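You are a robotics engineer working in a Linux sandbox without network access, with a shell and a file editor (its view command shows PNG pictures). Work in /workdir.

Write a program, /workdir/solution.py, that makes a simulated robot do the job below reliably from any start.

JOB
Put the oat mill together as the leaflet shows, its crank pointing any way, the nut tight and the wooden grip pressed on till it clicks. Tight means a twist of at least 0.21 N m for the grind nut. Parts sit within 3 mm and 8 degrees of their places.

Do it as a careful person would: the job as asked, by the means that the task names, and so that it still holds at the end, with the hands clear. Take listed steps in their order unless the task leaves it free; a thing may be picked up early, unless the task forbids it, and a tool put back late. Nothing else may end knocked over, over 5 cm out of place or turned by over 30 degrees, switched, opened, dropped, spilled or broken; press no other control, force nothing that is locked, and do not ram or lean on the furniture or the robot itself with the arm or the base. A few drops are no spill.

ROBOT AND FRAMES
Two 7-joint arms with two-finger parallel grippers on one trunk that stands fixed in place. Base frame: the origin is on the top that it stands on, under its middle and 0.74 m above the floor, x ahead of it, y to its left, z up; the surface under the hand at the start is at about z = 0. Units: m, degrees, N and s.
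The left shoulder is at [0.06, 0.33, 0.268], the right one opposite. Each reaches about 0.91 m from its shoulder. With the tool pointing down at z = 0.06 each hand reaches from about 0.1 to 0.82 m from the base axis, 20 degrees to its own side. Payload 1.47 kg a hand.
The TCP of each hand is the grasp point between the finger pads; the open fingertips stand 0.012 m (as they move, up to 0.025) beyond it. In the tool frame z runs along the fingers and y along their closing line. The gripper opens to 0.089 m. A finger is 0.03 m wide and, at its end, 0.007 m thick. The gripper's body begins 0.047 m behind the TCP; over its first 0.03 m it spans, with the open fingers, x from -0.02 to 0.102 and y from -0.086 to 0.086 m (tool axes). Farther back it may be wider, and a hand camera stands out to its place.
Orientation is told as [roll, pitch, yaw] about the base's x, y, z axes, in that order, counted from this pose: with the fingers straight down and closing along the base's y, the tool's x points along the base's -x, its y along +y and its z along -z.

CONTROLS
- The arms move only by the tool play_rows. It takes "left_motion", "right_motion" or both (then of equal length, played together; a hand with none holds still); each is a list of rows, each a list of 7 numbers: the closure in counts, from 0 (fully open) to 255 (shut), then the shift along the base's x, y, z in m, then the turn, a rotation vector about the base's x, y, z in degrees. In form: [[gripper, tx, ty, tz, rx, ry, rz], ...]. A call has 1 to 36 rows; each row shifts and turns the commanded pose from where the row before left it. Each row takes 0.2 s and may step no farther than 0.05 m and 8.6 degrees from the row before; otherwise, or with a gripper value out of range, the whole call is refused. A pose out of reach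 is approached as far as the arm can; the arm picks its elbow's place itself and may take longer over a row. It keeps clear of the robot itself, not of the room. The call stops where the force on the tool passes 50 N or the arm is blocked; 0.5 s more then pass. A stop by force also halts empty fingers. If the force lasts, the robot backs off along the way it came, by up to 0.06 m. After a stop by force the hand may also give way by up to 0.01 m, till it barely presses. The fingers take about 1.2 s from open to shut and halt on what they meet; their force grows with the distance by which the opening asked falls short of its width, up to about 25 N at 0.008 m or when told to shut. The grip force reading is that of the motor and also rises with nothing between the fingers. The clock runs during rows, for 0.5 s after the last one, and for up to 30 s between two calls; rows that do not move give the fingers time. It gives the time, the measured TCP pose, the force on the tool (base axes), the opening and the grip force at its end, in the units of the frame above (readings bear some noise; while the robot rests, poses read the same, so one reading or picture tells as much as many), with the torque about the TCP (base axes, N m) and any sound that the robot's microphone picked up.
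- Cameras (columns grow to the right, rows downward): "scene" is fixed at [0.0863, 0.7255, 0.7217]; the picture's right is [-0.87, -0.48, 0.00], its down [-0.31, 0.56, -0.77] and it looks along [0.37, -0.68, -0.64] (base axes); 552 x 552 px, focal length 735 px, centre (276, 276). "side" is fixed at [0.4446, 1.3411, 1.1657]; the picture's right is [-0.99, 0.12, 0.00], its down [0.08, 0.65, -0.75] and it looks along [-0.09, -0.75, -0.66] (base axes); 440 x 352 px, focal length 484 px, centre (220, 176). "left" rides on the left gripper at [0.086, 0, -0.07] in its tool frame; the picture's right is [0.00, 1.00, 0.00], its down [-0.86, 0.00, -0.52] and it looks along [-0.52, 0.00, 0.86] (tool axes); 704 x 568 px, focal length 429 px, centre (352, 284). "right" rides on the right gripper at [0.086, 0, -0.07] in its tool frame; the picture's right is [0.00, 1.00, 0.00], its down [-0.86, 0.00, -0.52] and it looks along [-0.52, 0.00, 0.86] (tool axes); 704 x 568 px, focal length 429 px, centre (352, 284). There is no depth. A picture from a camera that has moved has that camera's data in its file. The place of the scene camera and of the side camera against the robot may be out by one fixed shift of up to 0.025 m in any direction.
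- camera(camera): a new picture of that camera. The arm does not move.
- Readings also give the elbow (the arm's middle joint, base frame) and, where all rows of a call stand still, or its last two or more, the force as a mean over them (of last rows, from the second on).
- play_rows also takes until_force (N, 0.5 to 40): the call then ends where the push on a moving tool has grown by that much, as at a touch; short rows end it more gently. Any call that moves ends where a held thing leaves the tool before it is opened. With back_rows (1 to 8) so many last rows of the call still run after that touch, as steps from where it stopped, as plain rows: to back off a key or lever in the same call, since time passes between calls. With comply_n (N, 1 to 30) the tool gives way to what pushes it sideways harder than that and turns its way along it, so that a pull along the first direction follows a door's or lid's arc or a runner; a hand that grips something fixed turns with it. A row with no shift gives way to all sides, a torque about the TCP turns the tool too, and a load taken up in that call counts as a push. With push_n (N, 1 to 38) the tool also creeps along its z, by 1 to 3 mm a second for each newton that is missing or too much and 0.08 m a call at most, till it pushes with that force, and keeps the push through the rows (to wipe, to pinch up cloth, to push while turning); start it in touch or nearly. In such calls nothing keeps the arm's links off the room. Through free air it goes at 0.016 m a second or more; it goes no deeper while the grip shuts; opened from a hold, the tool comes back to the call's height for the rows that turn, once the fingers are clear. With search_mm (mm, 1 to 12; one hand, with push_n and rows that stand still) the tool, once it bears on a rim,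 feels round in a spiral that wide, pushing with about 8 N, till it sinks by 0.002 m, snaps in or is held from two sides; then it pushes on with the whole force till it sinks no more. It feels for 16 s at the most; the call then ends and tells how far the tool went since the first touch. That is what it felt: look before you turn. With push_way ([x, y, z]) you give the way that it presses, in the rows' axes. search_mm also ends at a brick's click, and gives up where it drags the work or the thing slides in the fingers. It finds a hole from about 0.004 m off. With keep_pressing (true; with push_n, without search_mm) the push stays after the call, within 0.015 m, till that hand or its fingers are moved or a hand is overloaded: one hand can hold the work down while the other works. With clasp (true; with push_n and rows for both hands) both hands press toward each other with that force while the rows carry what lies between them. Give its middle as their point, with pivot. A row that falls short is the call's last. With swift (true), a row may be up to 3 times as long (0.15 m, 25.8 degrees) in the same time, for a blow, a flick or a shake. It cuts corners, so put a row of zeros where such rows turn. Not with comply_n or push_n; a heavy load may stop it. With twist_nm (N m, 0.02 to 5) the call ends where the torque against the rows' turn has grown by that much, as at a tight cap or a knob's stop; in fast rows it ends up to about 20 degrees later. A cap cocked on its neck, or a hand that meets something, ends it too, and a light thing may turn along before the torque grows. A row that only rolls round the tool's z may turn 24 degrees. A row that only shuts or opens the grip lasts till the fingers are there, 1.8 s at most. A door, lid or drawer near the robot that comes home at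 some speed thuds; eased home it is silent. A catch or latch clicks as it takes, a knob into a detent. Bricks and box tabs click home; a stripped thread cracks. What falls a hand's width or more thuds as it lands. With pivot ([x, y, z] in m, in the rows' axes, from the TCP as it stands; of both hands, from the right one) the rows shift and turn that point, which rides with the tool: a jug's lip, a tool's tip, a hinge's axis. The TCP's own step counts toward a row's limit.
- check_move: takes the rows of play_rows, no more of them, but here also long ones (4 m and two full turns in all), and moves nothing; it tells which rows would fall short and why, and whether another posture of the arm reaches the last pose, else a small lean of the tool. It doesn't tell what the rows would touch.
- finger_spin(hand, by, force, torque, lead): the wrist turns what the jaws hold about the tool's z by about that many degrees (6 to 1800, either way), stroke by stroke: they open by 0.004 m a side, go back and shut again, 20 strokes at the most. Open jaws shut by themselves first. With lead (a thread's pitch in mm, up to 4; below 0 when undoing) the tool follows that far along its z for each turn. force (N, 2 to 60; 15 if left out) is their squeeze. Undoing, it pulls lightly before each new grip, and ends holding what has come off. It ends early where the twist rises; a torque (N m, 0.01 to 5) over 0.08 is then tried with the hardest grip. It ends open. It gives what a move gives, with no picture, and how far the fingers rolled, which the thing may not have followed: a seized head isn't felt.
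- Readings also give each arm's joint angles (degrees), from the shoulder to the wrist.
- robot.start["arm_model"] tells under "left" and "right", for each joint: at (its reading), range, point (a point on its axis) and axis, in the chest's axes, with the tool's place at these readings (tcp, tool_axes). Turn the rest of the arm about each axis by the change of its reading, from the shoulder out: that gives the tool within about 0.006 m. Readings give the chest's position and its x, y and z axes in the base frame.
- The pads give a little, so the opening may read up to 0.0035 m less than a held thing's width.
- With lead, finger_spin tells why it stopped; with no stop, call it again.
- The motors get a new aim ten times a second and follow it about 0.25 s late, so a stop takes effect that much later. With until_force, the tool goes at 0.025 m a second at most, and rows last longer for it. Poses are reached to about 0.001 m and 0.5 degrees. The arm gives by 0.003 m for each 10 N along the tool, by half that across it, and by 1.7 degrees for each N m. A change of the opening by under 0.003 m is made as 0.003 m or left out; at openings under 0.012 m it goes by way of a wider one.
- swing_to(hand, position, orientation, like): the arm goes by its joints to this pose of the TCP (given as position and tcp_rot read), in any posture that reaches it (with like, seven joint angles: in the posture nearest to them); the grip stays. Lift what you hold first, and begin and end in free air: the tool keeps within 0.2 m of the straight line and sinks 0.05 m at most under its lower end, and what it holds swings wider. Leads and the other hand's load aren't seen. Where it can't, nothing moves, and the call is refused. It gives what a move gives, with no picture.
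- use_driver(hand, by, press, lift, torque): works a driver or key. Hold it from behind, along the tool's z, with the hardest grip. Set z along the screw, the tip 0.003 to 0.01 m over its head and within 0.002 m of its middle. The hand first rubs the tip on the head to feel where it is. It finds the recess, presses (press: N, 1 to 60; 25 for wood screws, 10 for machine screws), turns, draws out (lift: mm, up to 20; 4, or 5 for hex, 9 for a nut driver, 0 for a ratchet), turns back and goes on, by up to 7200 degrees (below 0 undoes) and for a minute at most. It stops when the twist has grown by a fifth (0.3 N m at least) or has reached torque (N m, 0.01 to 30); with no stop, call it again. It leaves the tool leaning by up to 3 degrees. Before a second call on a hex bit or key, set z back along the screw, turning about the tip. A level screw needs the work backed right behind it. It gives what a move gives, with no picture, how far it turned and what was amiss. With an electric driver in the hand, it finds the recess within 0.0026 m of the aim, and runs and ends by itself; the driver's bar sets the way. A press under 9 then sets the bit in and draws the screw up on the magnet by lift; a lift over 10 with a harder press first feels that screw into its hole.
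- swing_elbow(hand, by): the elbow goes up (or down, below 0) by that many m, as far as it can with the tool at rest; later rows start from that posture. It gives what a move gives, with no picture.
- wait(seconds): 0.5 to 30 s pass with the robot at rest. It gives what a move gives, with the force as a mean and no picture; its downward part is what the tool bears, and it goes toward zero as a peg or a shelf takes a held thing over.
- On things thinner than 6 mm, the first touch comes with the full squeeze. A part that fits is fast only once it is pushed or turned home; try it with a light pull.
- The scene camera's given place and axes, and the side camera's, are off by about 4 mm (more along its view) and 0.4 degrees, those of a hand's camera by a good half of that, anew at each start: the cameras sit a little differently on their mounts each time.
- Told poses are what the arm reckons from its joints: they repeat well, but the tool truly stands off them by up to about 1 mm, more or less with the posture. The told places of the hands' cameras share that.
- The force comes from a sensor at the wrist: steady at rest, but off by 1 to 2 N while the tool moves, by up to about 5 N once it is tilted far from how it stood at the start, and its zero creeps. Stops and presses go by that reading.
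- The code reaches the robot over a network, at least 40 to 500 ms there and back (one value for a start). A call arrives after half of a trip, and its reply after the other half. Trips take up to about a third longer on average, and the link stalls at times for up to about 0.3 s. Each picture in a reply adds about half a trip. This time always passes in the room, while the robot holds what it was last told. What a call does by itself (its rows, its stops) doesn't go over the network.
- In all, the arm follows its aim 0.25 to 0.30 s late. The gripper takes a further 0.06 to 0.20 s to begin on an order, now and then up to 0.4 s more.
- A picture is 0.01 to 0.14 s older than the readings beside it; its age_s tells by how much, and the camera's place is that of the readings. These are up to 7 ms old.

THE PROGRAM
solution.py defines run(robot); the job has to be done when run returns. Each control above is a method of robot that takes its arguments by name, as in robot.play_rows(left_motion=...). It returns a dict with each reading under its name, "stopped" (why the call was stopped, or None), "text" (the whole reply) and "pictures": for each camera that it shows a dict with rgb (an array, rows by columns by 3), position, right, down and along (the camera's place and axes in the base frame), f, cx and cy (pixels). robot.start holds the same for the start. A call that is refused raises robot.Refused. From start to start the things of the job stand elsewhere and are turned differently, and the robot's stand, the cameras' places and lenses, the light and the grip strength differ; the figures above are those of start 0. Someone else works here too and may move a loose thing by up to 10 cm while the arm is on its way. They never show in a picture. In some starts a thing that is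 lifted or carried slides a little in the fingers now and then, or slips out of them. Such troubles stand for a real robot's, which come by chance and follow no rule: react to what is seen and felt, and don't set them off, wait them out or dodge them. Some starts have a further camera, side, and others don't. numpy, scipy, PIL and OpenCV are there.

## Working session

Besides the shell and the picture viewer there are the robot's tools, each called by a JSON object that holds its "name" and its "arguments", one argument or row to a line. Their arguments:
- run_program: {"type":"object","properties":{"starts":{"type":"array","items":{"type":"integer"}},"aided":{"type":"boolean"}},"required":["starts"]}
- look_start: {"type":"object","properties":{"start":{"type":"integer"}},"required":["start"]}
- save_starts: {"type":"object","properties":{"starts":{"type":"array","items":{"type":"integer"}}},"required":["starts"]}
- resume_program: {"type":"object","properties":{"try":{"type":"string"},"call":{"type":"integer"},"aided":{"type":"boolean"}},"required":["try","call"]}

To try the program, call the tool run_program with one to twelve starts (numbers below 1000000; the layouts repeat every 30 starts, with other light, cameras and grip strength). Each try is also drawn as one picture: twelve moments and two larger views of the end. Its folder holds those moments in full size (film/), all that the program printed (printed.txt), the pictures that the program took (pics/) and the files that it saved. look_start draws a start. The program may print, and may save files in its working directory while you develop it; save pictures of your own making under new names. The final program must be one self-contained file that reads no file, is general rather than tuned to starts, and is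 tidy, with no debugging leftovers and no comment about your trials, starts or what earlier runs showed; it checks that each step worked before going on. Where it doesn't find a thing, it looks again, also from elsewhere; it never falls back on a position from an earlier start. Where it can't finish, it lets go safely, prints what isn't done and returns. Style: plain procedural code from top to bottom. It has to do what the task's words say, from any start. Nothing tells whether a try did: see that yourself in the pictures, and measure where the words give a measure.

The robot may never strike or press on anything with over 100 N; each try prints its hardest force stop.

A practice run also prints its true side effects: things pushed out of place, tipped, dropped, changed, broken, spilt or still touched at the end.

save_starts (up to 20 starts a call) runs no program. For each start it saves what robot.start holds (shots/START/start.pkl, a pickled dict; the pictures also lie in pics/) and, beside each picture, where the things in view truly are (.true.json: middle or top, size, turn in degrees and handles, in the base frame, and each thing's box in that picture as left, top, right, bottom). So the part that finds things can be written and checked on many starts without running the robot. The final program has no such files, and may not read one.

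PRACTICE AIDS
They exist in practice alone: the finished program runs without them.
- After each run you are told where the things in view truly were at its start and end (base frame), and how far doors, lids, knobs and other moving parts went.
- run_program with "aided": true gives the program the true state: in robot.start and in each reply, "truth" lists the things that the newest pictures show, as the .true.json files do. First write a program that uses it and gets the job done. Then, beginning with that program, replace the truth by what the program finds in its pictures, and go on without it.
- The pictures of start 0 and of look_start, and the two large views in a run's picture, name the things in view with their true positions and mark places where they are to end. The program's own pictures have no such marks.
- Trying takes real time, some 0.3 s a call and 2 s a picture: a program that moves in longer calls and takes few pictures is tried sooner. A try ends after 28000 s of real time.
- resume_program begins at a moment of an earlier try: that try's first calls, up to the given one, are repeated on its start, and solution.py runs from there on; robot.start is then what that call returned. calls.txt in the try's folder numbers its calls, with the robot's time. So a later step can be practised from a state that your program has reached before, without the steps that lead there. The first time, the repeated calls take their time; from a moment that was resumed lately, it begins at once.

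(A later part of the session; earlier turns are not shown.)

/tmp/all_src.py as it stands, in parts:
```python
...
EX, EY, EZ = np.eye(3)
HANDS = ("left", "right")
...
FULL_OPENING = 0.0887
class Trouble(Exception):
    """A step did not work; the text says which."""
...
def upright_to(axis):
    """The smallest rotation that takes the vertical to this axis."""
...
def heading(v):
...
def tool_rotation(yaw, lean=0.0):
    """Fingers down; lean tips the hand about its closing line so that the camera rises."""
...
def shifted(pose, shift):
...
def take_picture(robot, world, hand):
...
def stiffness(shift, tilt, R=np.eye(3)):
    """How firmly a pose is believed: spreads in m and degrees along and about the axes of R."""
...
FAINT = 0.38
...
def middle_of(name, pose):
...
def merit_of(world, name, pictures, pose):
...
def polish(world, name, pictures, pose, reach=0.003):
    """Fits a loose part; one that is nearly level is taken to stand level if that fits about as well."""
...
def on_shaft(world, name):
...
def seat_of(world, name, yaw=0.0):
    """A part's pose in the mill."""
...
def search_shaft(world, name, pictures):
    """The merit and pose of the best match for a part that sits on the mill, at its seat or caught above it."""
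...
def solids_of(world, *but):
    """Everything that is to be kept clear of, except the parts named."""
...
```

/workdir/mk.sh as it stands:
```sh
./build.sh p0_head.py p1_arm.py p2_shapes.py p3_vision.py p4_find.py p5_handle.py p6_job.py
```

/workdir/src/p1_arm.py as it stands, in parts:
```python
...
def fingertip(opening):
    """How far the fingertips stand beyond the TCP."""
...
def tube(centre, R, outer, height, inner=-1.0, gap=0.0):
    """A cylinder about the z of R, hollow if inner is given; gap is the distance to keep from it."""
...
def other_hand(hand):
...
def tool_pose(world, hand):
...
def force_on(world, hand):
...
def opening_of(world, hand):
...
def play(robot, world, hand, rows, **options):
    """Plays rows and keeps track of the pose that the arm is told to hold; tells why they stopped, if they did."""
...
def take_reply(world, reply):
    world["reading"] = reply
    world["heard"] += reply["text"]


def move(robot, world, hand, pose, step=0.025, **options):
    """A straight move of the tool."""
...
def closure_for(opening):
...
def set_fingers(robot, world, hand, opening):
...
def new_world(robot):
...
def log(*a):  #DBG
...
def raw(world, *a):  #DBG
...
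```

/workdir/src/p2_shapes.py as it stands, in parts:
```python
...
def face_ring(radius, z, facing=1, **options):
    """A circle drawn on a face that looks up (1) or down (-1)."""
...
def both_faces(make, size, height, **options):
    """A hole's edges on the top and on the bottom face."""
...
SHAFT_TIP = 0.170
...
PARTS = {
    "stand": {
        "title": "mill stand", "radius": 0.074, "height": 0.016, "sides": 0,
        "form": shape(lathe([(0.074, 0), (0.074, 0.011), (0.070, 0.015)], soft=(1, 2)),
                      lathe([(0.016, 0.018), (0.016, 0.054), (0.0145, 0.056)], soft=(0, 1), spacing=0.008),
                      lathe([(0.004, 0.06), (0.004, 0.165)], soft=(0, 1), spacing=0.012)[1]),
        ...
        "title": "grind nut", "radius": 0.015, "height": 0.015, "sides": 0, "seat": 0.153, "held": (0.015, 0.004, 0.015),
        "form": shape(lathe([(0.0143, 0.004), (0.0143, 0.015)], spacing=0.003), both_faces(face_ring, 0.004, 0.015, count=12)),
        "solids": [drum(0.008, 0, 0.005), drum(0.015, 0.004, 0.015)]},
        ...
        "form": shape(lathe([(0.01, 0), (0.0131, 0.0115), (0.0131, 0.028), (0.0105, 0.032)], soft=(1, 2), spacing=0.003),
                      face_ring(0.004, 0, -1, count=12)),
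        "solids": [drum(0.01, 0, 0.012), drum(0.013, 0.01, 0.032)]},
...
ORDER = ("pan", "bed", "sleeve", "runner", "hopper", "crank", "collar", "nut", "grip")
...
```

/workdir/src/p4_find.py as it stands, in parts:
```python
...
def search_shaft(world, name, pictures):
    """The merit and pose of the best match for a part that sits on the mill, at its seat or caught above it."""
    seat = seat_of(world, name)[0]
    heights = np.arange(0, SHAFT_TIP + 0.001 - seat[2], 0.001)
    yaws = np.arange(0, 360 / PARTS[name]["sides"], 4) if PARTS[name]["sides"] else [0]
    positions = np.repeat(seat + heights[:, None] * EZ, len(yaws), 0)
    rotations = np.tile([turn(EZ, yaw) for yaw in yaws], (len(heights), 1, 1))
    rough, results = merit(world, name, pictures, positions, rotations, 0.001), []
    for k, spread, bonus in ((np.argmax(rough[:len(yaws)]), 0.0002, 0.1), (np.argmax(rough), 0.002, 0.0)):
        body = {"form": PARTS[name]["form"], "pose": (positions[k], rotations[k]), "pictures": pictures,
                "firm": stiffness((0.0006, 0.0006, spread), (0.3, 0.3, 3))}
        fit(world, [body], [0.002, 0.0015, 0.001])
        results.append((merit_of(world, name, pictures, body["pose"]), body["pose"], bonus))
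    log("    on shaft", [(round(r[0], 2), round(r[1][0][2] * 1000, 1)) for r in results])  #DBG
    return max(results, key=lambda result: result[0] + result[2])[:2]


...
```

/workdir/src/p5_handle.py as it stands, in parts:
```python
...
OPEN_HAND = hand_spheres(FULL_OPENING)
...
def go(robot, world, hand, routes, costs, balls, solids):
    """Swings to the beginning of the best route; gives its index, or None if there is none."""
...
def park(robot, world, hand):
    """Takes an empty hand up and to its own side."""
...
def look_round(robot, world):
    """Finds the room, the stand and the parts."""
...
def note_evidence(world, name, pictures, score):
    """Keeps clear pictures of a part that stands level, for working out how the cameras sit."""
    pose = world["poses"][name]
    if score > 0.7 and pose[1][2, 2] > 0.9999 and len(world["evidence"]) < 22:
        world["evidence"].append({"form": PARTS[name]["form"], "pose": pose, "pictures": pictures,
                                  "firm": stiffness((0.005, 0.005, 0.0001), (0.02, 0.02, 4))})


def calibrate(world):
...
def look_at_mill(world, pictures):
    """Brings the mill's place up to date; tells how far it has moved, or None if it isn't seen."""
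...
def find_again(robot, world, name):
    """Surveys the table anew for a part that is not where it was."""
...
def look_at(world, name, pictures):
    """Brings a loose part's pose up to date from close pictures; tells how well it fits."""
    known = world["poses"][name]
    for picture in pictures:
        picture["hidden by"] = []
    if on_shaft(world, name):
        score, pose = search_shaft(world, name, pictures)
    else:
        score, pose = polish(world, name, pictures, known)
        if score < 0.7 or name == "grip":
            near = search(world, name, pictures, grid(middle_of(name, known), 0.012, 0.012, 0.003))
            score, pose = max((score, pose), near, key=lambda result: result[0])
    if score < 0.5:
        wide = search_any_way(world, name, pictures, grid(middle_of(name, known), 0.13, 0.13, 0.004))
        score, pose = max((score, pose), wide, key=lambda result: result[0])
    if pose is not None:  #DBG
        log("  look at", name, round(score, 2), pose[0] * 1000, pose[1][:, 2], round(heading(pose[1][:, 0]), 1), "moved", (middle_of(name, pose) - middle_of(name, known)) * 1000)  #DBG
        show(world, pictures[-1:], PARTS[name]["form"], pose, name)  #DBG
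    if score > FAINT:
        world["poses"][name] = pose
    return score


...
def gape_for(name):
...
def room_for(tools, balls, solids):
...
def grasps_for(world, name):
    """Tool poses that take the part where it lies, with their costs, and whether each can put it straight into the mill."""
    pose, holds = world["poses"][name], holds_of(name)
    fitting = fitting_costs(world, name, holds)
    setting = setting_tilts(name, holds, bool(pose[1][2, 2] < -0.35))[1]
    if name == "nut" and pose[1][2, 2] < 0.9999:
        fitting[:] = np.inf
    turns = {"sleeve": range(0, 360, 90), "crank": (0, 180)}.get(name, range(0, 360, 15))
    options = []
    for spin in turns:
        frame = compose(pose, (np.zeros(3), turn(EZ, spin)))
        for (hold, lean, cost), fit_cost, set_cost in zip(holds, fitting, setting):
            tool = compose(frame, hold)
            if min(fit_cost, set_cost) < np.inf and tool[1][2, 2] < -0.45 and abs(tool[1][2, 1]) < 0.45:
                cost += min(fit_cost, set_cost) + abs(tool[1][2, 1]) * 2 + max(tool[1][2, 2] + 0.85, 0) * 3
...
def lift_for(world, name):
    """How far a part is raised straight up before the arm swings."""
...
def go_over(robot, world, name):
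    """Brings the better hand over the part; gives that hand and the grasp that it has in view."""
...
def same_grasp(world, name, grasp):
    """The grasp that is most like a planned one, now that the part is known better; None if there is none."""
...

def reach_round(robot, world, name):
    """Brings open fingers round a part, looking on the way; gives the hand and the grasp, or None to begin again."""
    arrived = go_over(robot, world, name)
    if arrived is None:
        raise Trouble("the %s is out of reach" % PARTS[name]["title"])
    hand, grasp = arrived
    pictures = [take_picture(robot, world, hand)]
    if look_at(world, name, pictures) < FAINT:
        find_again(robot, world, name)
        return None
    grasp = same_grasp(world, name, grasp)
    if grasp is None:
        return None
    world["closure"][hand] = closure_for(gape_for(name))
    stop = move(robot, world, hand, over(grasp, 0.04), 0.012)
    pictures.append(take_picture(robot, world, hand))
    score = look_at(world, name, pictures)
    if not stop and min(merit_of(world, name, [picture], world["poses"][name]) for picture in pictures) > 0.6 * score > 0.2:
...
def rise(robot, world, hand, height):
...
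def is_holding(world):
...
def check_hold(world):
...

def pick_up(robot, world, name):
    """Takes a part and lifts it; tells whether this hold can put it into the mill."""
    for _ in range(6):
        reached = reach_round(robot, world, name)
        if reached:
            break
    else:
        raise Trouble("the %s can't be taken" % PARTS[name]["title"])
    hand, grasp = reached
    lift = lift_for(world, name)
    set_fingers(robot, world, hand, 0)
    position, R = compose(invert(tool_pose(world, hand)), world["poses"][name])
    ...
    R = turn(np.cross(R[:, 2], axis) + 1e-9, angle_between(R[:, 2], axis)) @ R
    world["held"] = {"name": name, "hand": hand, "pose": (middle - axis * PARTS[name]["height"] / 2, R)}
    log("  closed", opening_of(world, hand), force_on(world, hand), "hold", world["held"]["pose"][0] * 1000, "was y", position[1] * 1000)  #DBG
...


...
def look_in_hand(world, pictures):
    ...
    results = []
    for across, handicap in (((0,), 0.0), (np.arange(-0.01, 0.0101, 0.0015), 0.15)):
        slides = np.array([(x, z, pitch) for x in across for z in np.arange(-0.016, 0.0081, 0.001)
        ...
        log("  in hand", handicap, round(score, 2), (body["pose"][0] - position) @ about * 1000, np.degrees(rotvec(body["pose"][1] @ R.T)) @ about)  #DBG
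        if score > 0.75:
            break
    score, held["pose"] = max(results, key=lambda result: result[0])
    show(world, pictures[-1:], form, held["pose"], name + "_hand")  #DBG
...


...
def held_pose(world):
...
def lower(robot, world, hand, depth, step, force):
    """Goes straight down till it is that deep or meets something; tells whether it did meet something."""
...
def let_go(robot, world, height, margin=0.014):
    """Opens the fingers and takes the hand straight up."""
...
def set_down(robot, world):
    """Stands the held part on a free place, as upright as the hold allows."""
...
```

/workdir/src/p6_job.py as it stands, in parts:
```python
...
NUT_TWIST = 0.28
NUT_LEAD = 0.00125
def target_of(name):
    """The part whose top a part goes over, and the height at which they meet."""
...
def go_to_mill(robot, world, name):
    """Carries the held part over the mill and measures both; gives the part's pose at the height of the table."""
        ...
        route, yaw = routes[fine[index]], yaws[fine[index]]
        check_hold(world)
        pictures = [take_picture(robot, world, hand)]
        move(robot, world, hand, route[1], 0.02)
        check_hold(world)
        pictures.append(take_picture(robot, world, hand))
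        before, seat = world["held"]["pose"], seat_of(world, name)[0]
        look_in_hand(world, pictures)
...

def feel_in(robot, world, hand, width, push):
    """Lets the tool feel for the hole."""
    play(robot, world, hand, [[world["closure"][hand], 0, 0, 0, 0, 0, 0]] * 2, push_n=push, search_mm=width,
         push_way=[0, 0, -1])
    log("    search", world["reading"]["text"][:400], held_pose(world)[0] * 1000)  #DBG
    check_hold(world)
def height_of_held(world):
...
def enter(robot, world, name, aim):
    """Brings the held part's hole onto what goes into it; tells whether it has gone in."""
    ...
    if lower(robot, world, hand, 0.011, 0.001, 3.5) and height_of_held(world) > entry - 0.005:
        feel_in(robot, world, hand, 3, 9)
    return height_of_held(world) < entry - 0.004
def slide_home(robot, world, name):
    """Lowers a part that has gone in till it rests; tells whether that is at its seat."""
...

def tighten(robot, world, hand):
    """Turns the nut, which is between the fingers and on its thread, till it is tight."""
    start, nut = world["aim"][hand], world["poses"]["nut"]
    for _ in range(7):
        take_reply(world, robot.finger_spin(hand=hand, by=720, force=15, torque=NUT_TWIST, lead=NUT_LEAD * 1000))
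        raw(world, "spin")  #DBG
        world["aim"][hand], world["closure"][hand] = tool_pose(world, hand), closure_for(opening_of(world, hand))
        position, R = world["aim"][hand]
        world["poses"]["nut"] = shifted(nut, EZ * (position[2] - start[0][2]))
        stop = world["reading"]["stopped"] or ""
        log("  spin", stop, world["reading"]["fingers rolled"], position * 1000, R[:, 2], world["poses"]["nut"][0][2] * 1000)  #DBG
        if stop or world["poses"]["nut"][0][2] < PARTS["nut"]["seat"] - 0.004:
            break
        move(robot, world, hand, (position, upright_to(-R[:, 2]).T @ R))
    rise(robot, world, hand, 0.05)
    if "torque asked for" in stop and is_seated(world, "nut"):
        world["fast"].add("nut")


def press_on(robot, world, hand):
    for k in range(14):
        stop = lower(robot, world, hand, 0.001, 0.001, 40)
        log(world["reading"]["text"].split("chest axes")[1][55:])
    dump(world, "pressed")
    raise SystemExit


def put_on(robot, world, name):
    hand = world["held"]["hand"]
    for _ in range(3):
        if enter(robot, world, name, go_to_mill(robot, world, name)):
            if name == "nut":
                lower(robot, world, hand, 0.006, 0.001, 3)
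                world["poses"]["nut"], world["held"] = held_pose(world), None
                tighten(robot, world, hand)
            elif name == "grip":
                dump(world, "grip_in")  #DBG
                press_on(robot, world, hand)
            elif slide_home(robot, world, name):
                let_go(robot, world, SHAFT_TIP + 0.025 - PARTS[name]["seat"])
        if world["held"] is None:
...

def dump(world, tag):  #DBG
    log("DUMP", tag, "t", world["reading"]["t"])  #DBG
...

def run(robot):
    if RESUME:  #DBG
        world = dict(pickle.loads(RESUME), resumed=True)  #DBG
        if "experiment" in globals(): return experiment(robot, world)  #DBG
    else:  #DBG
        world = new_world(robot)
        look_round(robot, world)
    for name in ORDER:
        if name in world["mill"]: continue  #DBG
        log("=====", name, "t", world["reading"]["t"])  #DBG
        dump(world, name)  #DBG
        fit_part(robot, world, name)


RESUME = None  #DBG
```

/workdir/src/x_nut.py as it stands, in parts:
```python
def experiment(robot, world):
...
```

```bash
cd /workdir && python3 - <<'E'
s=open('src/p6_job.py').read()
a=s.index('def tighten'); b=s.index('def dump')
s=s[:a]+'''def tighten(robot, world, hand):
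    """Turns the nut, which is on the shaft and between the fingers, till it is tight."""
    start, nut = world["aim"][hand], world["poses"]["nut"]
    for _ in range(6):
        take_reply(world, robot.finger_spin(hand=hand, by=720, force=15, torque=NUT_TWIST, lead=NUT_LEAD * 1000))
        raw(world, "spin")  #DBG
        world["aim"][hand], world["closure"][hand] = tool_pose(world, hand), closure_for(opening_of(world, hand))
        position, R = world["aim"][hand]
        world["poses"]["nut"] = shifted(nut, EZ * (position[2] - start[0][2]))
        stop, above = world["reading"]["stopped"] or "", world["poses"]["nut"][0][2] - PARTS["nut"]["seat"]
        log("  spin", stop, world["reading"]["fingers rolled"], position * 1000, R[:, 2], round(above * 1000, 1), world["heard"])  #DBG
        if stop or above < -0.004:
            break
        move(robot, world, hand, (position, upright_to(-R[:, 2]).T @ R))
    rise(robot, world, hand, 0.05)
    look_at(world, "nut", [take_picture(robot, world, hand)])
    if "torque asked for" not in stop or not is_seated(world, "nut"):
        raise Trouble("the grind nut is not tight")
    world["fast"].add("nut")


def has_clicked(world):
    return any(sound in world["heard"] for sound in ("snap", "click"))


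def press_home(robot, world):
    """Presses the grip, which sits on its pin, with shut fingertips till it clicks."""
    top = world["poses"]["grip"][0] + EZ * (PARTS["grip"]["height"] + fingertip(0))
    routes = [[(top + EZ * up, tool_rotation(yaw)) for up in (0.035, 0)] for yaw in range(0, 360, 15)]
    for hand in sorted(HANDS, key=lambda hand: hand in world["parked"]):
        park(robot, world, other_hand(hand))
        if go(robot, world, hand, routes, np.zeros(len(routes)), OPEN_HAND, solids_of(world)) is not None:
            break
    else:
        raise Trouble("the wooden grip is out of reach")
    if look_at(world, "grip", [take_picture(robot, world, hand)]) < FAINT or not has_gone_in(world, "grip"):
        world["last seen"]["grip"] = world["poses"].pop("grip")[0]
        raise Trouble("the wooden grip is not on its pin")
    set_fingers(robot, world, hand, 0)
    top = world["poses"]["grip"][0] + EZ * (PARTS["grip"]["height"] + fingertip(0))
    move(robot, world, hand, (top + EZ * 0.007, world["aim"][hand][1]), 0.01)
    rest = force_on(world, hand)
    if lower(robot, world, hand, 0.014, 0.001, 3):
        for _ in range(16):
            push = force_on(world, hand) - rest
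            log("  press", push, tool_pose(world, hand)[0] * 1000, world["heard"])  #DBG
            if has_clicked(world) or push[2] > 42:
                world["fast"].add("grip")
                break
            move(robot, world, hand, shifted(world["aim"][hand], push * (0.0004, 0.0004, 0) - 0.003 * EZ), 0.0012)
    rise(robot, world, hand, 0.08)
    set_fingers(robot, world, hand, FULL_OPENING)
    if look_at(world, "grip", [take_picture(robot, world, hand)]) < FAINT or not is_seated(world, "grip"):
        world["fast"].discard("grip")
    if "grip" not in world["fast"]:
        raise Trouble("the wooden grip has not clicked")


def put_on(robot, world, name):
    hand = world["held"]["hand"]
    for _ in range(3):
        aim = go_to_mill(robot, world, name)
        world["heard"] = ""
        if enter(robot, world, name, aim):
            if name == "nut":
                lower(robot, world, hand, 0.006, 0.001, 3)
                world["poses"]["nut"], world["held"] = held_pose(world), None
                dump(world, "nut_on")  #DBG
                return tighten(robot, world, hand)
            if slide_home(robot, world, name) or name == "grip":
                let_go(robot, world, SHAFT_TIP + 0.025 - PARTS[name]["seat"])
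                if look_at(world, name, [take_picture(robot, world, hand)]) < FAINT:
                    find_again(robot, world, name)
                return
        world["held"]["sure"] = False
        rise(robot, world, hand, SHAFT_TIP + 0.015 - height_of_held(world))
    raise Trouble("the %s does not go on" % PARTS[name]["title"])


def is_seated(world, name):
    position, R = world["poses"][name]
    return on_shaft(world, name) and abs(position[2] - PARTS[name]["seat"]) < 0.003 and R[2, 2] > 0.99


def has_gone_in(world, name):
    """Whether a part needs no more carrying."""
    if name in ("nut", "grip"):
        return on_shaft(world, name) and world["poses"][name][0][2] < target_of(name)[1] - 0.003
    return is_seated(world, name)


def free_hands(robot, world):
    """After a mishap: puts down what is still held, and takes the hands up."""
    held = world["held"]
    if held and is_holding(world):
        try:
            rise(robot, world, held["hand"], max(SHAFT_TIP + 0.015 - height_of_held(world), 0))
            set_down(robot, world)
        except Trouble as trouble:
            print("Mishap:", trouble)
    if world["held"] and not is_holding(world):
        world["last seen"][held["name"]] = held_pose(world)[0]
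        del world["poses"][held["name"]]
        world["held"] = None
        set_fingers(robot, world, held["hand"], gape_for(held["name"]))
    for hand in HANDS:
        height = tool_pose(world, hand)[0][2]
        if world["held"] is None and height < 0.2:
            rise(robot, world, hand, 0.22 - height)


def advance(robot, world, name):
    """Does the next thing that a part needs; tells whether it is finished."""
    if world["held"]:
        put_on(robot, world, name)
    elif name not in world["poses"]:
        find_again(robot, world, name)
    elif not has_gone_in(world, name):
        if not pick_up(robot, world, name):
            set_down(robot, world)
    elif name == "nut" and name not in world["fast"]:
        reached = reach_round(robot, world, name)
        if reached and has_gone_in(world, name):
            tighten(robot, world, reached[0])
        elif reached:
            rise(robot, world, reached[0], 0.07)
    elif name == "grip" and name not in world["fast"]:
        press_home(robot, world)
    else:
        return True
    return False


def fit_part(robot, world, name):
    """Gets one part into its place, taking up the thread again after a mishap."""
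    for _ in range(24):
        try:
            if advance(robot, world, name):
                world["mill"].append(name)
                world["poses"][name] = seat_of(world, name, heading(world["poses"][name][1][:, 0]))
                return
        except (Trouble, robot.Refused) as trouble:
            print("Mishap:", trouble)
            log("MISHAP", trouble)  #DBG
            free_hands(robot, world)
            world["mishaps"] = world.get("mishaps", 0) + 1; dump(world, "mishap%d" % world["mishaps"])  #DBG
    raise Trouble("the %s is not in its place" % PARTS[name]["title"])


'''+s[b:]
a=s.index('def run(robot)'); b=s.index('RESUME = None')
s=s[:a]+'''def run(robot):
    world = new_world(robot) if not RESUME else dict(pickle.loads(RESUME), resumed=True)  #DBG
    if "experiment" in globals(): return experiment(robot, world)  #DBG
    #REL world = new_world(robot)
    try:
        if not RESUME: look_round(robot, world)  #DBG
        #REL look_round(robot, world)
        for name in ORDER:
            if name in world["mill"]: continue  #DBG
            log("=====", name, "t", world["reading"]["t"])  #DBG
            dump(world, name)  #DBG
            fit_part(robot, world, name)
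        print("The oat mill is put together.")
    except Trouble as trouble:
        free_hands(robot, world)
        print("Stopped, as %s. Not done: %s." % (
            trouble, ", ".join(PARTS[name]["title"] for name in ORDER if name not in world["mill"])))
    if world["held"]:
        lower(robot, world, world["held"]["hand"], height_of_held(world), 0.004, 5)
        let_go(robot, world, 0.1)
    for hand in HANDS:
        park(robot, world, hand)


'''+s[b:]
s=s.replace('''def feel_in(robot, world, hand, width, push):
    """Lets the tool feel for the hole."""
    play(robot, world, hand, [[world["closure"][hand], 0, 0, 0, 0, 0, 0]] * 2, push_n=push, search_mm=width,
         push_way=[0, 0, -1])
    log("    search", world["reading"]["text"][:400], held_pose(world)[0] * 1000)  #DBG''','''def feel_in(robot, world, hand):
    """Lets the tool feel for the hole."""
    play(robot, world, hand, [[world["closure"][hand], 0, 0, 0, 0, 0, 0]] * 2, push_n=8, search_mm=3.5, push_way=[0, 0, -1])
    log("    SEARCH", [l for l in world["reading"]["text"].split("\\n") if not l.startswith(("left", "chest", "right", "t:"))], held_pose(world)[0] * 1000)  #DBG''').replace('feel_in(robot, world, hand, 3, 9)','feel_in(robot, world, hand)')
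open('src/p6_job.py','w').write(s)

s=open('src/p1_arm.py').read()
s=s.replace('''world["heard"] += reply["text"]''','''world["heard"] += str(reply.get("heard") or "")''')
open('src/p1_arm.py','w').write(s)

s=open('src/p2_shapes.py').read()
s=s.replace('''spacing=0.003), both_faces(face_ring, 0.004, 0.015, count=12)),''','''spacing=0.003), face_ring(0.008, 0, -1, count=20),
                      both_faces(face_ring, 0.004, 0.015, count=12)),''')
s=s.replace('''                      face_ring(0.004, 0, -1, count=12)),''','''                      face_ring(0.0042, 0.001, -1, count=14), face_ring(0.0055, 0, -1, count=14)),''')
open('src/p2_shapes.py','w').write(s)

s=open('src/p5_handle.py').read()
a=s.index('def reach_round'); b=s.index('    grasp = same_grasp(world, name, grasp)\n    if grasp is None:')
s=s[:a]+'''def is_level(pose):
    return pose[1][2, 2] > 0.9999


def inspect(robot, world, name):
    """Close pictures from both ends of a part that lies askew."""
    pose, solids, pictures = world["poses"][name], solids_of(world), []
    hand = "left" if pose[0][1] > 0 else "right"
    park(robot, world, other_hand(hand))
    for end in (0, 180):
        views = [(off, lean) for off in range(-60, 61, 20) for lean in (0, 15, 30)]
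        rotations = [tool_rotation(heading(pose[1][:, 2]) + end + off, lean) for off, lean in views]
        tools = [(middle_of(name, pose) - R[:, 2] * 0.085, R) for R in rotations]
        free = np.flatnonzero(room_for(tools, OPEN_HAND, solids) > 0.012)
        costs = np.array([abs(off) / 40 + lean / 20 for off, lean in views])
        if len(free) and go(robot, world, hand, [[tools[k]] for k in free], costs[free], OPEN_HAND, solids) is not None:
            if world["closure"][hand]:
                set_fingers(robot, world, hand, FULL_OPENING)
            pictures = still_true(world, name, pictures, take_picture(robot, world, hand))
    return pictures


def still_true(world, name, pictures, new):
    """Looks at a part in a new picture and those of the earlier ones in which it lies at the same place."""
    if pictures:
        known = world["poses"][name]
        score = look_at(world, name, pictures + [new])
        if min(merit_of(world, name, [picture], world["poses"][name]) for picture in pictures + [new]) > max(0.5 * score, 0.25):
            world["score"] = score
            return pictures + [new]
        world["poses"][name] = known
    world["score"] = look_at(world, name, [new])
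    return [new] * (world["score"] > FAINT)


def give_up_lead(robot, world, name):
    """The part is not where it was thought to be."""
    place = middle_of(name, world["poses"][name])
    world["false leads"].setdefault(name, []).append(tube(place, np.eye(3), 0.006, 0.1))
    find_again(robot, world, name)


def reach_round(robot, world, name):
    """Brings open fingers round a part, looking on the way; gives the hand and the grasp, or None to begin again."""
    pictures = [] if on_shaft(world, name) or is_level(world["poses"][name]) else inspect(robot, world, name)
    arrived = go_over(robot, world, name)
    if arrived is None:
        world["last seen"][name] = world["poses"].pop(name)[0]
        raise Trouble("the %s is out of reach" % PARTS[name]["title"])
    hand, grasp = arrived
    pictures = still_true(world, name, pictures, take_picture(robot, world, hand))
    if not pictures:
        return give_up_lead(robot, world, name)
    if is_level(world["poses"][name]):
        pictures = pictures[-1:]
'''+s[b:]
a=s.index('    pictures.append(take_picture(robot, world, hand))\n    score = look_at(world, name, pictures)'); b=s.index('        grasp = same_grasp(world, name, grasp)\n        if grasp and not')
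s=s[:a]+'''    pictures = still_true(world, name, pictures, take_picture(robot, world, hand))
    score = world["score"]
    if not stop and len(pictures) > 1:
        if not on_shaft(world, name):
            note_evidence(world, name, pictures, score)
            calibrate(world)
            world["poses"][name] = polish(world, name, pictures, world["poses"][name], 0.001)[1]
'''+s[b:]
s=s.replace('''    for _ in range(6):
        reached = reach_round(robot, world, name)
        if reached:
            break
    else:
        raise Trouble("the %s can't be taken" % PARTS[name]["title"])
    hand, grasp = reached
    lift = lift_for(world, name)
''','''    lift = lift_for(world, name)
''').replace('''def pick_up(robot, world, name):
    """Takes a part and lifts it; tells whether this hold can put it into the mill."""''','''def pick_up(robot, world, name, hand):
    """Shuts the fingers that stand round a part, and lifts it."""''')
s=s.replace('''    check_hold(world)
    return grasp["direct"]
''','''    check_hold(world)
    world["false leads"].pop(name, None)
''')
s=s.replace('''"pose": (middle - axis * PARTS[name]["height"] / 2, R)}''','''"pose": (middle - axis * PARTS[name]["height"] / 2, R),
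                     "sure": is_level(world["poses"][name])}''')
s=s.replace('0.0015), 0.15)):','0.0015), 0.15 if held["sure"] else 0.05)):')
s=s.replace('''        if score > 0.75:
            break
''','''        if score > 0.75 and held["sure"]:
            break
''')
s=s.replace('''    if on_shaft(world, name):
        score, pose = search_shaft(world, name, pictures)''','''    if on_shaft(world, name):
        look_at_mill(world, pictures)
        score, pose = search_shaft(world, name, pictures)''')
s=s.replace("pose[1][2, 2] > 0.9999 and len","is_level(pose) and len").replace('pose[1][2, 2] < 0.9999:\n        fitting','not is_level(pose):\n        fitting')
open('src/p5_handle.py','w').write(s)

s=open('src/p6_job.py').read()
a=s.index('    elif not has_gone_in(world, name):\n        if not pick_up'); b=s.index('    elif name == "grip" and name not in world["fast"]')
s=s[:a]+'''    elif not has_gone_in(world, name) or name == "nut" and name not in world["fast"]:
        hand, grasp = reach_round(robot, world, name) or (None, None)
        if hand and name == "nut" and has_gone_in(world, name):
            tighten(robot, world, hand)
        elif hand:
            pick_up(robot, world, name, hand)
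            if not grasp["direct"]:
                set_down(robot, world)
'''+s[b:]
s=s.replace("for _ in range(24):\n        try","for _ in range(36):\n        try")
open('src/p6_job.py','w').write(s)
E
sed -n '/^def reach_round/,/^def rise/p' src/p5_handle.py; ./mk.sh
```

```text
def reach_round(robot, world, name):
    """Brings open fingers round a part, looking on the way; gives the hand and the grasp, or None to begin again."""
    pictures = [] if on_shaft(world, name) or is_level(world["poses"][name]) else inspect(robot, world, name)
    arrived = go_over(robot, world, name)
    if arrived is None:
        world["last seen"][name] = world["poses"].pop(name)[0]
        raise Trouble("the %s is out of reach" % PARTS[name]["title"])
    hand, grasp = arrived
    pictures = still_true(world, name, pictures, take_picture(robot, world, hand))
    if not pictures:
        return give_up_lead(robot, world, name)
    if is_level(world["poses"][name]):
        pictures = pictures[-1:]
    grasp = same_grasp(world, name, grasp)
    if grasp is None:
        return None
    world["closure"][hand] = closure_for(gape_for(name))
    stop = move(robot, world, hand, over(grasp, 0.04), 0.012)
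    pictures = still_true(world, name, pictures, take_picture(robot, world, hand))
    score = world["score"]
    if not stop and len(pictures) > 1:
        if not on_shaft(world, name):
            note_evidence(world, name, pictures, score)
            calibrate(world)
            world["poses"][name] = polish(world, name, pictures, world["poses"][name], 0.001)[1]
        grasp = same_grasp(world, name, grasp)
        if grasp and not move(robot, world, hand, over(grasp, 0.03), 0.012):
            stop = move(robot, world, hand, over(grasp, 0.003), 0.004, until_force=6) or \
                move(robot, world, hand, grasp["tool"])
            last = take_picture(robot, world, hand)
            shown = merit(world, name, [last], *(a[None] for a in world["poses"][name]), 0.0015)[0]
            log("  at grasp", stop, round(shown, 2), force_on(world, hand))  #DBG
            show(world, [last], PARTS[name]["form"], world["poses"][name], name + "_at")  #DBG
            if not stop and shown > 0.5 * score:
                return hand, grasp
    rise(robot, world, hand, 0.06)
    return None


def rise(robot, world, hand, height):
```

```bash
cd /workdir && python3 - <<'E'
s=open('src/p6_job.py').read()
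s=s.replace('''            tighten(robot, world, hand)
        elif hand:
''','''            tighten(robot, world, hand)
        elif hand and has_gone_in(world, name):
            rise(robot, world, hand, SHAFT_TIP + 0.025 - PARTS[name]["seat"])
        elif hand:
''')
open('src/p6_job.py','w').write(s)
s=open('src/p4_find.py').read()
s=s.replace('stiffness((0.0006, 0.0006, spread), (0.3, 0.3, 3))','stiffness((0.0006, 0.0006, spread), (0.05, 0.05, 3))')
open('src/p4_find.py','w').write(s)
E
./mk.sh
```

```text
(no output)
```

{"name": "run_program", "arguments": {
  "starts": [0,1,2,3]
}}

```text
start 0: the program crashed; ended at 49 s after 17 calls; force stops 0; side effects: none; picture: runs/021_start0/film.png
truly, at the start (base frame, m): mill stand middle [0.413, -0.018, 0.085], turned -164.0 degrees; flour pan middle [0.452, 0.319, 0.023], turned -166.0 degrees; grey bed stone middle [0.312, 0.207, 0.019], turned -100.0 degrees; square drive sleeve middle [0.468, -0.345, 0.044], turned -90.0 degrees; beige runner stone middle [0.244, 0.258, 0.016], turned -24.0 degrees; copper hopper middle [0.404, -0.252, 0.026], turned 166.0 degrees; black crank middle [0.468, -0.224, 0.033], turned -90.0 degrees; white collar middle [0.31, -0.204, 0.015], turned 120.0 degrees; grind nut middle [0.264, -0.322, 0.011], turned 150.0 degrees; wooden grip middle [0.494, -0.117, 0.013], turned 76.0 degrees; parts board middle [0.393, 0.263, 0.005], turned -100.0 degrees; oat mill leaflet middle [0.643, 0.0, 0.133], turned -90.0 degrees; parts board middle [0.393, -0.275, 0.013], turned -90.0 degrees; teal washcloth middle [0.355, -0.48, 0.023], its own corners [[0.35, -0.489, 0.003], [0.463, -0.502, 0.005], [0.404, -0.533, 0.036], [0.226, -0.507, 0.003]], 26% lying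 open
truly, at the end (base frame, m): mill stand middle [0.413, -0.018, 0.085], turned -164.0 degrees; flour pan middle [0.452, 0.319, 0.023], turned -166.0 degrees; grey bed stone middle [0.312, 0.207, 0.019], turned -100.0 degrees; square drive sleeve middle [0.468, -0.345, 0.044], turned -90.0 degrees; beige runner stone middle [0.244, 0.258, 0.016], turned -24.0 degrees; copper hopper middle [0.404, -0.252, 0.026], turned 166.0 degrees; black crank middle [0.468, -0.224, 0.033], turned -90.0 degrees; white collar middle [0.31, -0.204, 0.015], turned 120.0 degrees; grind nut middle [0.264, -0.322, 0.011], turned 150.0 degrees; wooden grip middle [0.494, -0.117, 0.013], turned 76.0 degrees; parts board middle [0.393, 0.263, 0.005], turned -100.0 degrees; teal washcloth middle [0.355, -0.48, 0.023], its own corners [[0.35, -0.489, 0.003], [0.463, -0.502, 0.005], [0.404, -0.533, 0.036], [0.226, -0.507, 0.003]], 26% lying open; parts board middle [0.393, -0.275, 0.013], turned -90.0 degrees; oat mill leaflet middle [0.643, 0.0, 0.133], turned -90.0 degrees; dark wooden tray middle [0.333, 0.36, -0.215], turned -90.0 degrees
Traceback (most recent call last):
  File "solution.py", line 1943, in run
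    fit_part(robot, world, name)
    ~~~~~~~~^^^^^^^^^^^^^^^^^^^^
  File "solution.py", line 1915, in fit_part
    if advance(robot, world, name):
       ~~~~~~~^^^^^^^^^^^^^^^^^^^^
  File "solution.py", line 1895, in advance
    hand, grasp = reach_round(robot, world, name) or (None, None)
                  ~~~~~~~~~~~^^^^^^^^^^^^^^^^^^^^
  File "solution.py", line 1465, in reach_round
    pictures = still_true(world, name, pictures, take_picture(robot, world, hand))
  File "solution.py", line 1447, in still_true
    return [new] * (world["score"] > FAINT)
           ~~~~~~^~~~~~~~~~~~~~~~~~~~~~~~~~
TypeError: can't multiply sequence by non-int of type 'numpy.bool'

start 1: the program crashed; ended at 43 s after 16 calls; force stops 0; side effects: none; picture: runs/021_start1/film.png
truly, at the start (base frame, m): mill stand middle [0.216, -0.03, 0.085], turned 72.0 degrees; flour pan middle [0.339, 0.374, 0.023], turned 111.0 degrees; grey bed stone middle [0.18, 0.204, 0.019], turned -13.0 degrees; square drive sleeve middle [0.368, -0.345, 0.044], turned -90.0 degrees; beige runner stone middle [0.198, 0.3, 0.021], turned -80.0 degrees; copper hopper middle [0.288, -0.215, 0.026], turned -90.0 degrees; black crank middle [0.368, -0.224, 0.033], turned -90.0 degrees; white collar middle [0.101, -0.243, 0.005], turned 102.0 degrees; grind nut middle [0.19, -0.276, 0.018], turned 57.0 degrees; wooden grip middle [0.34, -0.424, 0.017], turned -107.0 degrees; oat mill leaflet middle [0.55, -0.03, 0.133], turned -90.0 degrees; parts board middle [0.293, -0.275, 0.013], turned -90.0 degrees; parts board middle [0.277, 0.283, 0.005], turned -80.0 degrees; teal washcloth middle [0.255, -0.48, 0.023], its own corners [[0.25, -0.489, 0.003], [0.363, -0.502, 0.005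], [0.303, -0.533, 0.036], [0.126, -0.507, 0.003]], 26% lying open
truly, at the end (base frame, m): mill stand middle [0.216, -0.03, 0.085], turned 72.0 degrees; flour pan middle [0.339, 0.374, 0.023], turned 111.0 degrees; grey bed stone middle [0.18, 0.204, 0.019], turned -13.0 degrees; square drive sleeve middle [0.368, -0.345, 0.044], turned -90.0 degrees; beige runner stone middle [0.198, 0.3, 0.021], turned -80.0 degrees; copper hopper middle [0.288, -0.215, 0.026], turned -90.0 degrees; black crank middle [0.368, -0.224, 0.033], turned -90.0 degrees; white collar middle [0.101, -0.243, 0.005], turned 102.0 degrees; grind nut middle [0.19, -0.276, 0.018], turned 57.0 degrees; wooden grip middle [0.34, -0.424, 0.017], turned -107.0 degrees; parts board middle [0.277, 0.283, 0.005], turned -80.0 degrees; parts board middle [0.293, -0.275, 0.013], turned -90.0 degrees; teal washcloth middle [0.255, -0.48, 0.023], its own corners [[0.25, -0.489, 0.003], [0.363, -0.502, 0.005], [0.303, -0.533, 0.036], [0.126, -0.507, 0.003]], 26% lying open; oat mill leaflet middle [0.55, -0.03, 0.133], turned -90.0 degrees
Traceback (most recent call last):
  File "solution.py", line 1943, in run
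    fit_part(robot, world, name)
    ~~~~~~~~^^^^^^^^^^^^^^^^^^^^
  File "solution.py", line 1915, in fit_part
    if advance(robot, world, name):
       ~~~~~~~^^^^^^^^^^^^^^^^^^^^
  File "solution.py", line 1895, in advance
    hand, grasp = reach_round(robot, world, name) or (None, None)
                  ~~~~~~~~~~~^^^^^^^^^^^^^^^^^^^^
  File "solution.py", line 1465, in reach_round
    pictures = still_true(world, name, pictures, take_picture(robot, world, hand))
  File "solution.py", line 1447, in still_true
    return [new] * (world["score"] > FAINT)
           ~~~~~~^~~~~~~~~~~~~~~~~~~~~~~~~~
TypeError: can't multiply sequence by non-int of type 'numpy.bool'

start 2: the program crashed; ended at 42 s after 17 calls; force stops 0; side effects: none; picture: runs/021_start2/film.png
truly, at the start (base frame, m): mill stand middle [0.352, -0.061, 0.085], turned -49.0 degrees; flour pan middle [0.483, 0.261, 0.023], turned -117.0 degrees; grey bed stone middle [0.234, 0.123, 0.009], turned 103.0 degrees; square drive sleeve middle [0.457, -0.453, 0.044], turned -93.0 degrees; beige runner stone middle [0.28, 0.233, 0.02], turned -17.0 degrees; copper hopper middle [0.392, -0.337, 0.026], turned -111.0 degrees; black crank middle [0.463, -0.332, 0.033], turned -93.0 degrees; white collar middle [0.311, -0.376, 0.015], turned -93.0 degrees; grind nut middle [0.272, -0.34, 0.018], turned 82.0 degrees; wooden grip middle [0.305, -0.43, 0.023], turned 26.0 degrees; parts board middle [0.386, -0.38, 0.013], turned -93.0 degrees; oat mill leaflet middle [0.643, -0.1, 0.133], turned -90.0 degrees; parts board middle [0.406, 0.191, 0.005], turned -89.0 degrees; teal washcloth middle [0.355, -0.58, 0.023], its own corners [[0.35, -0.589, 0.003], [0.463, -0.602, 0.005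], [0.404, -0.633, 0.036], [0.226, -0.607, 0.003]], 26% lying open
truly, at the end (base frame, m): mill stand middle [0.352, -0.061, 0.085], turned -49.0 degrees; flour pan middle [0.483, 0.261, 0.023], turned -117.0 degrees; grey bed stone middle [0.234, 0.123, 0.009], turned 103.0 degrees; square drive sleeve middle [0.457, -0.453, 0.044], turned -93.0 degrees; beige runner stone middle [0.28, 0.233, 0.02], turned -17.0 degrees; copper hopper middle [0.392, -0.337, 0.026], turned -111.0 degrees; black crank middle [0.463, -0.332, 0.033], turned -93.0 degrees; white collar middle [0.311, -0.376, 0.015], turned -93.0 degrees; grind nut middle [0.272, -0.34, 0.018], turned 82.0 degrees; wooden grip middle [0.305, -0.43, 0.023], turned 26.0 degrees; parts board middle [0.406, 0.191, 0.005], turned -89.0 degrees; parts board middle [0.386, -0.38, 0.013], turned -93.0 degrees; teal washcloth middle [0.355, -0.58, 0.023], its own corners [[0.35, -0.589, 0.003], [0.463, -0.602, 0.005], [0.404, -0.633, 0.036], [0.226, -0.607, 0.003]], 26% lying open; oat mill leaflet middle [0.643, -0.1, 0.133], turned -90.0 degrees
Traceback (most recent call last):
  File "solution.py", line 1943, in run
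    fit_part(robot, world, name)
    ~~~~~~~~^^^^^^^^^^^^^^^^^^^^
  File "solution.py", line 1915, in fit_part
    if advance(robot, world, name):
       ~~~~~~~^^^^^^^^^^^^^^^^^^^^
  File "solution.py", line 1895, in advance
    hand, grasp = reach_round(robot, world, name) or (None, None)
                  ~~~~~~~~~~~^^^^^^^^^^^^^^^^^^^^
  File "solution.py", line 1465, in reach_round
    pictures = still_true(world, name, pictures, take_picture(robot, world, hand))
  File "solution.py", line 1447, in still_true
    return [new] * (world["score"] > FAINT)
           ~~~~~~^~~~~~~~~~~~~~~~~~~~~~~~~~
TypeError: can't multiply sequence by non-int of type 'numpy.bool'

start 3: the program crashed; ended at 47 s after 18 calls; force stops 0; side effects: none; picture: runs/021_start3/film.png
truly, at the start (base frame, m): mill stand middle [0.281, -0.06, 0.085], turned 17.0 degrees; flour pan middle [0.451, 0.335, 0.022], turned -103.0 degrees; grey bed stone middle [0.213, 0.131, 0.016], turned -128.0 degrees; square drive sleeve middle [0.418, -0.395, 0.044], turned -90.0 degrees; beige runner stone middle [0.246, 0.233, 0.021], turned -68.0 degrees; copper hopper middle [0.248, -0.43, 0.026], turned 173.0 degrees; black crank middle [0.418, -0.274, 0.033], turned -90.0 degrees; white collar middle [0.183, -0.327, 0.005], turned -125.0 degrees; grind nut middle [0.211, -0.243, 0.009], turned -106.0 degrees; wooden grip middle [0.347, -0.349, 0.023], turned 110.0 degrees; parts board middle [0.348, 0.218, 0.005], turned -93.0 degrees; parts board middle [0.343, -0.325, 0.013], turned -90.0 degrees; oat mill leaflet middle [0.601, -0.036, 0.133], turned -90.0 degrees; teal washcloth middle [0.305, -0.53, 0.023], its own corners [[0.3, -0.539, 0.003], [0.413, -0.552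, 0.005], [0.354, -0.583, 0.036], [0.176, -0.557, 0.003]], 26% lying open
truly, at the end (base frame, m): mill stand middle [0.281, -0.06, 0.085], turned 17.0 degrees; flour pan middle [0.451, 0.335, 0.022], turned -103.0 degrees; grey bed stone middle [0.213, 0.131, 0.016], turned -128.0 degrees; square drive sleeve middle [0.418, -0.395, 0.044], turned -90.0 degrees; beige runner stone middle [0.246, 0.233, 0.021], turned -68.0 degrees; copper hopper middle [0.248, -0.43, 0.026], turned 173.0 degrees; black crank middle [0.418, -0.274, 0.033], turned -90.0 degrees; white collar middle [0.183, -0.327, 0.005], turned -125.0 degrees; grind nut middle [0.211, -0.243, 0.009], turned -106.0 degrees; wooden grip middle [0.347, -0.349, 0.023], turned 110.0 degrees; parts board middle [0.348, 0.218, 0.005], turned -93.0 degrees; parts board middle [0.343, -0.325, 0.013], turned -90.0 degrees; teal washcloth middle [0.305, -0.53, 0.023], its own corners [[0.3, -0.539, 0.003], [0.413, -0.552, 0.005], [0.354, -0.583, 0.036], [0.176, -0.557, 0.003]], 26% lying open; oat mill leaflet middle [0.601, -0.036, 0.133], turned -90.0 degrees
Traceback (most recent call last):
  File "solution.py", line 1943, in run
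    fit_part(robot, world, name)
    ~~~~~~~~^^^^^^^^^^^^^^^^^^^^
  File "solution.py", line 1915, in fit_part
    if advance(robot, world, name):
       ~~~~~~~^^^^^^^^^^^^^^^^^^^^
  File "solution.py", line 1895, in advance
    hand, grasp = reach_round(robot, world, name) or (None, None)
                  ~~~~~~~~~~~^^^^^^^^^^^^^^^^^^^^
  File "solution.py", line 1459, in reach_round
    pictures = [] if on_shaft(world, name) or is_level(world["poses"][name]) else inspect(robot, world, name)
                                                                                  ~~~~~~~^^^^^^^^^^^^^^^^^^^^
  File "solution.py", line 1433, in inspect
    pictures = still_true(world, name, pictures, take_picture(robot, world, hand))
  File "solution.py", line 1447, in still_true
    return [new] * (world["score"] > FAINT)
           ~~~~~~^~~~~~~~~~~~~~~~~~~~~~~~~~
TypeError: can't multiply sequence by non-int of type 'numpy.bool'
```

```bash
ls /workdir/runs | tail -5
```

```text
020_start7
021_start0
021_start1
021_start2
021_start3
```

```bash
cd /workdir && sed -i 's/return \[new\] \* (world\["score"\] > FAINT)/return [new] if world["score"] > FAINT else []/' src/p5_handle.py && grep -n "\] \* " src/p5_handle.py src/p4_find.py src/p6_job.py | cut -c1-170; ./mk.sh
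```

```text
src/p5_handle.py:22:    rotations = [tool_rotation(SIDE[hand] * (yaw + off), 18) for off in (0, -10, 10, -25, 25)]
src/p5_handle.py:23:    routes = [[(np.array([x, SIDE[hand] * y, height]) - R @ CAMERA_ON_TOOL, R)] for R in rotations]
src/p5_handle.py:91:    log("  mounts", [(world["mount"][h][0] * 1000, np.degrees(rotvec(world["mount"][h][1]))) for h in HANDS])  #DBG
src/p5_handle.py:109:    log("  mill", round(support[k], 2), moved * 1000, body["pose"][0][2] * 1000)  #DBG
src/p5_handle.py:168:        log("  look at", name, round(score, 2), pose[0] * 1000, pose[1][:, 2], round(heading(pose[1][:, 0]), 1), "moved", (middle_of(name, pose) - mi
src/p5_handle.py:194:                touch = np.array([x, 0, tip - depth]) + line_of_touch[:, None] * R[2]
src/p5_handle.py:225:    choices += [(s * tilt, 10 + ((tilt - 90) / 15) ** 2) for s in (-1, 1) for tilt in (75, 90, 100, 110)] * upside_down
src/p5_handle.py:238:    return unit(EZ - R[:, 1] * R[2, 1])
src/p5_handle.py:342:        tools = [(middle_of(name, pose) - R[:, 2] * 0.085, R) for R in rotations]
src/p5_handle.py:431:    axis = unit(R[:, 2] * (1, 0, 1))
src/p5_handle.py:436:    log("  closed", opening_of(world, hand), force_on(world, hand), "hold", world["held"]["pose"][0] * 1000, "was y", position[1] * 1000)  #DBG
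src/p5_handle.py:454:    pivot = position + R[:, 2] * np.mean(PARTS[name]["held"][1:])
src/p5_handle.py:461:        positions = pivot + turns @ (position - pivot) + slides[:, :1] * about[:, 0] + slides[:, 1:2] * about[:, 2]
src/p5_handle.py:526:    stop = play(robot, world, hand, [[world["closure"][hand], 0, 0, -float(depth) / count, 0, 0, 0]] * count, until_force=force)
src/p5_handle.py:527:    log("    lower", round(depth, 4), stop, force_on(world, hand), world["held"] and held_pose(world)[0] * 1000)  #DBG
src/p5_handle.py:555:        costs += [spot_cost] * int(np.sum(room > 0))
src/p4_find.py:38:            found += shown * np.minimum(np.sort(sums, 0)[1] * size / 255, 1)
src/p4_find.py:64:    return pose[0] + pose[1][:, 2] * PARTS[name]["height"] / 2
src/p4_find.py:93:    positions = (spots - rotations[:, :, 2] * PARTS[name]["height"] / 2) * (1, 1, 0)
src/p4_find.py:103:    r = {"sleeve": 0.002, "grip": 0.005}.get(name, part["radius"] * 0.68)
src/p4_find.py:104:    z = part["height"] * (np.linspace(0.1, 0.8, 8) if name in ("sleeve", "grip") else np.full(8, 0.85))
src/p4_find.py:153:        fit(world, [body], [reach] * 2 * (not level) + [0.0018] * 2)
src/p4_find.py:164:    others = part_solids(world, name) + world["holders"] * (name not in ("crank", "sleeve"))
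src/p4_find.py:171:    promise *= enclosed(world, pictures, middles, part["radius"] * 1.3 + 0.004)
src/p4_find.py:176:        promise[some] += edge_support(world, pictures, rim, middles[some], upright, 0.003)[0] * 3 * promise[some]
src/p4_find.py:213:    positions = np.repeat(seat + heights[:, None] * EZ, len(yaws), 0)
src/p4_find.py:221:    log("    on shaft", [(round(r[0], 2), round(r[1][0][2] * 1000, 1)) for r in results])  #DBG
src/p6_job.py:30:    log("  aim", target, round(support, 2), body["pose"][0] * 1000, (body["pose"][0] - world["poses"][target][0]) * 1000, round(heading(body["pose"][1][:
src/p6_job.py:32:    world["poses"][target] = body["pose"][0] * (1, 1, 0) + EZ * world["poses"][target][0][2], body["pose"][1]
src/p6_job.py:41:    back, side = unit(high[1][:, 0] * (-1, -1, 0)) * (PARTS[name]["radius"] + 0.028), high[1][:, 1] * 0.033
src/p6_job.py:87:    play(robot, world, hand, [[world["closure"][hand], 0, 0, 0, 0, 0, 0]] * 2, push_n=8, search_mm=3.5, push_way=[0, 0, -1])
src/p6_job.py:88:    log("    SEARCH", [l for l in world["reading"]["text"].split("\n") if not l.startswith(("left", "chest", "right", "t:"))], held_pose(world)[0] * 1000
src/p6_job.py:168:            log("  press", push, tool_pose(world, hand)[0] * 1000, world["heard"])  #DBG
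```

{"name": "run_program", "arguments": {
  "starts": [0]
}}

```text
start 0: the program ran to its end; ended at 1106 s after 469 calls; force stops 0; side effects: none; picture: runs/022_start0/film.png
truly, at the start (base frame, m): mill stand middle [0.413, -0.018, 0.085], turned -164.0 degrees; flour pan middle [0.452, 0.319, 0.023], turned -166.0 degrees; grey bed stone middle [0.312, 0.207, 0.019], turned -100.0 degrees; square drive sleeve middle [0.468, -0.345, 0.044], turned -90.0 degrees; beige runner stone middle [0.244, 0.258, 0.016], turned -24.0 degrees; copper hopper middle [0.404, -0.252, 0.026], turned 166.0 degrees; black crank middle [0.468, -0.224, 0.033], turned -90.0 degrees; white collar middle [0.31, -0.204, 0.015], turned 120.0 degrees; grind nut middle [0.264, -0.322, 0.011], turned 150.0 degrees; wooden grip middle [0.494, -0.117, 0.013], turned 76.0 degrees; parts board middle [0.393, 0.263, 0.005], turned -100.0 degrees; oat mill leaflet middle [0.643, 0.0, 0.133], turned -90.0 degrees; parts board middle [0.393, -0.275, 0.013], turned -90.0 degrees; teal washcloth middle [0.355, -0.48, 0.023], its own corners [[0.35, -0.489, 0.003], [0.463, -0.502, 0.005], [0.404, -0.533, 0.036], [0.226, -0.507, 0.003]], 26% lying open
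truly, at the end (base frame, m): mill stand middle [0.413, -0.018, 0.085], turned -164.0 degrees; flour pan middle [0.413, -0.018, 0.031], turned 118.0 degrees; grey bed stone middle [0.413, -0.018, 0.065], turned -145.0 degrees; square drive sleeve middle [0.533, -0.205, 0.007], turned -2.0 degrees; beige runner stone middle [0.244, 0.258, 0.016], turned -24.0 degrees; copper hopper middle [0.404, -0.252, 0.026], turned 166.0 degrees; black crank middle [0.468, -0.224, 0.033], turned -90.0 degrees; white collar middle [0.31, -0.204, 0.015], turned 120.0 degrees; grind nut middle [0.264, -0.322, 0.011], turned 150.0 degrees; wooden grip middle [0.494, -0.117, 0.013], turned 76.0 degrees; teal washcloth middle [0.355, -0.48, 0.023], its own corners [[0.35, -0.489, 0.003], [0.463, -0.502, 0.005], [0.404, -0.533, 0.036], [0.226, -0.507, 0.003]], 26% lying open; parts board middle [0.393, -0.275, 0.013], turned -90.0 degrees; parts board middle [0.393, 0.263, 0.005], turned -100.0 degrees
Mishap: the square drive sleeve is not in the fingers
Mishap: the square drive sleeve is out of reach
Mishap: the square drive sleeve is out of reach
Mishap: the square drive sleeve is out of reach
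Mishap: the square drive sleeve is out of reach
Mishap: the square drive sleeve is out of reach
Mishap: the square drive sleeve is out of reach
Mishap: the square drive sleeve is out of reach
Mishap: the square drive sleeve is out of reach
Mishap: the square drive sleeve is out of reach
Mishap: the square drive sleeve is out of reach
Mishap: the square drive sleeve is out of reach
Mishap: the square drive sleeve is out of reach
Mishap: the square drive sleeve is out of reach
Mishap: the square drive sleeve is out of reach
Mishap: the square drive sleeve is out of reach
Mishap: the square drive sleeve is out of reach
Stopped, as the square drive sleeve is not in its place. Not done: square drive sleeve, beige runner stone, copper hopper, black crank, white collar, grind nut, wooden grip.
```

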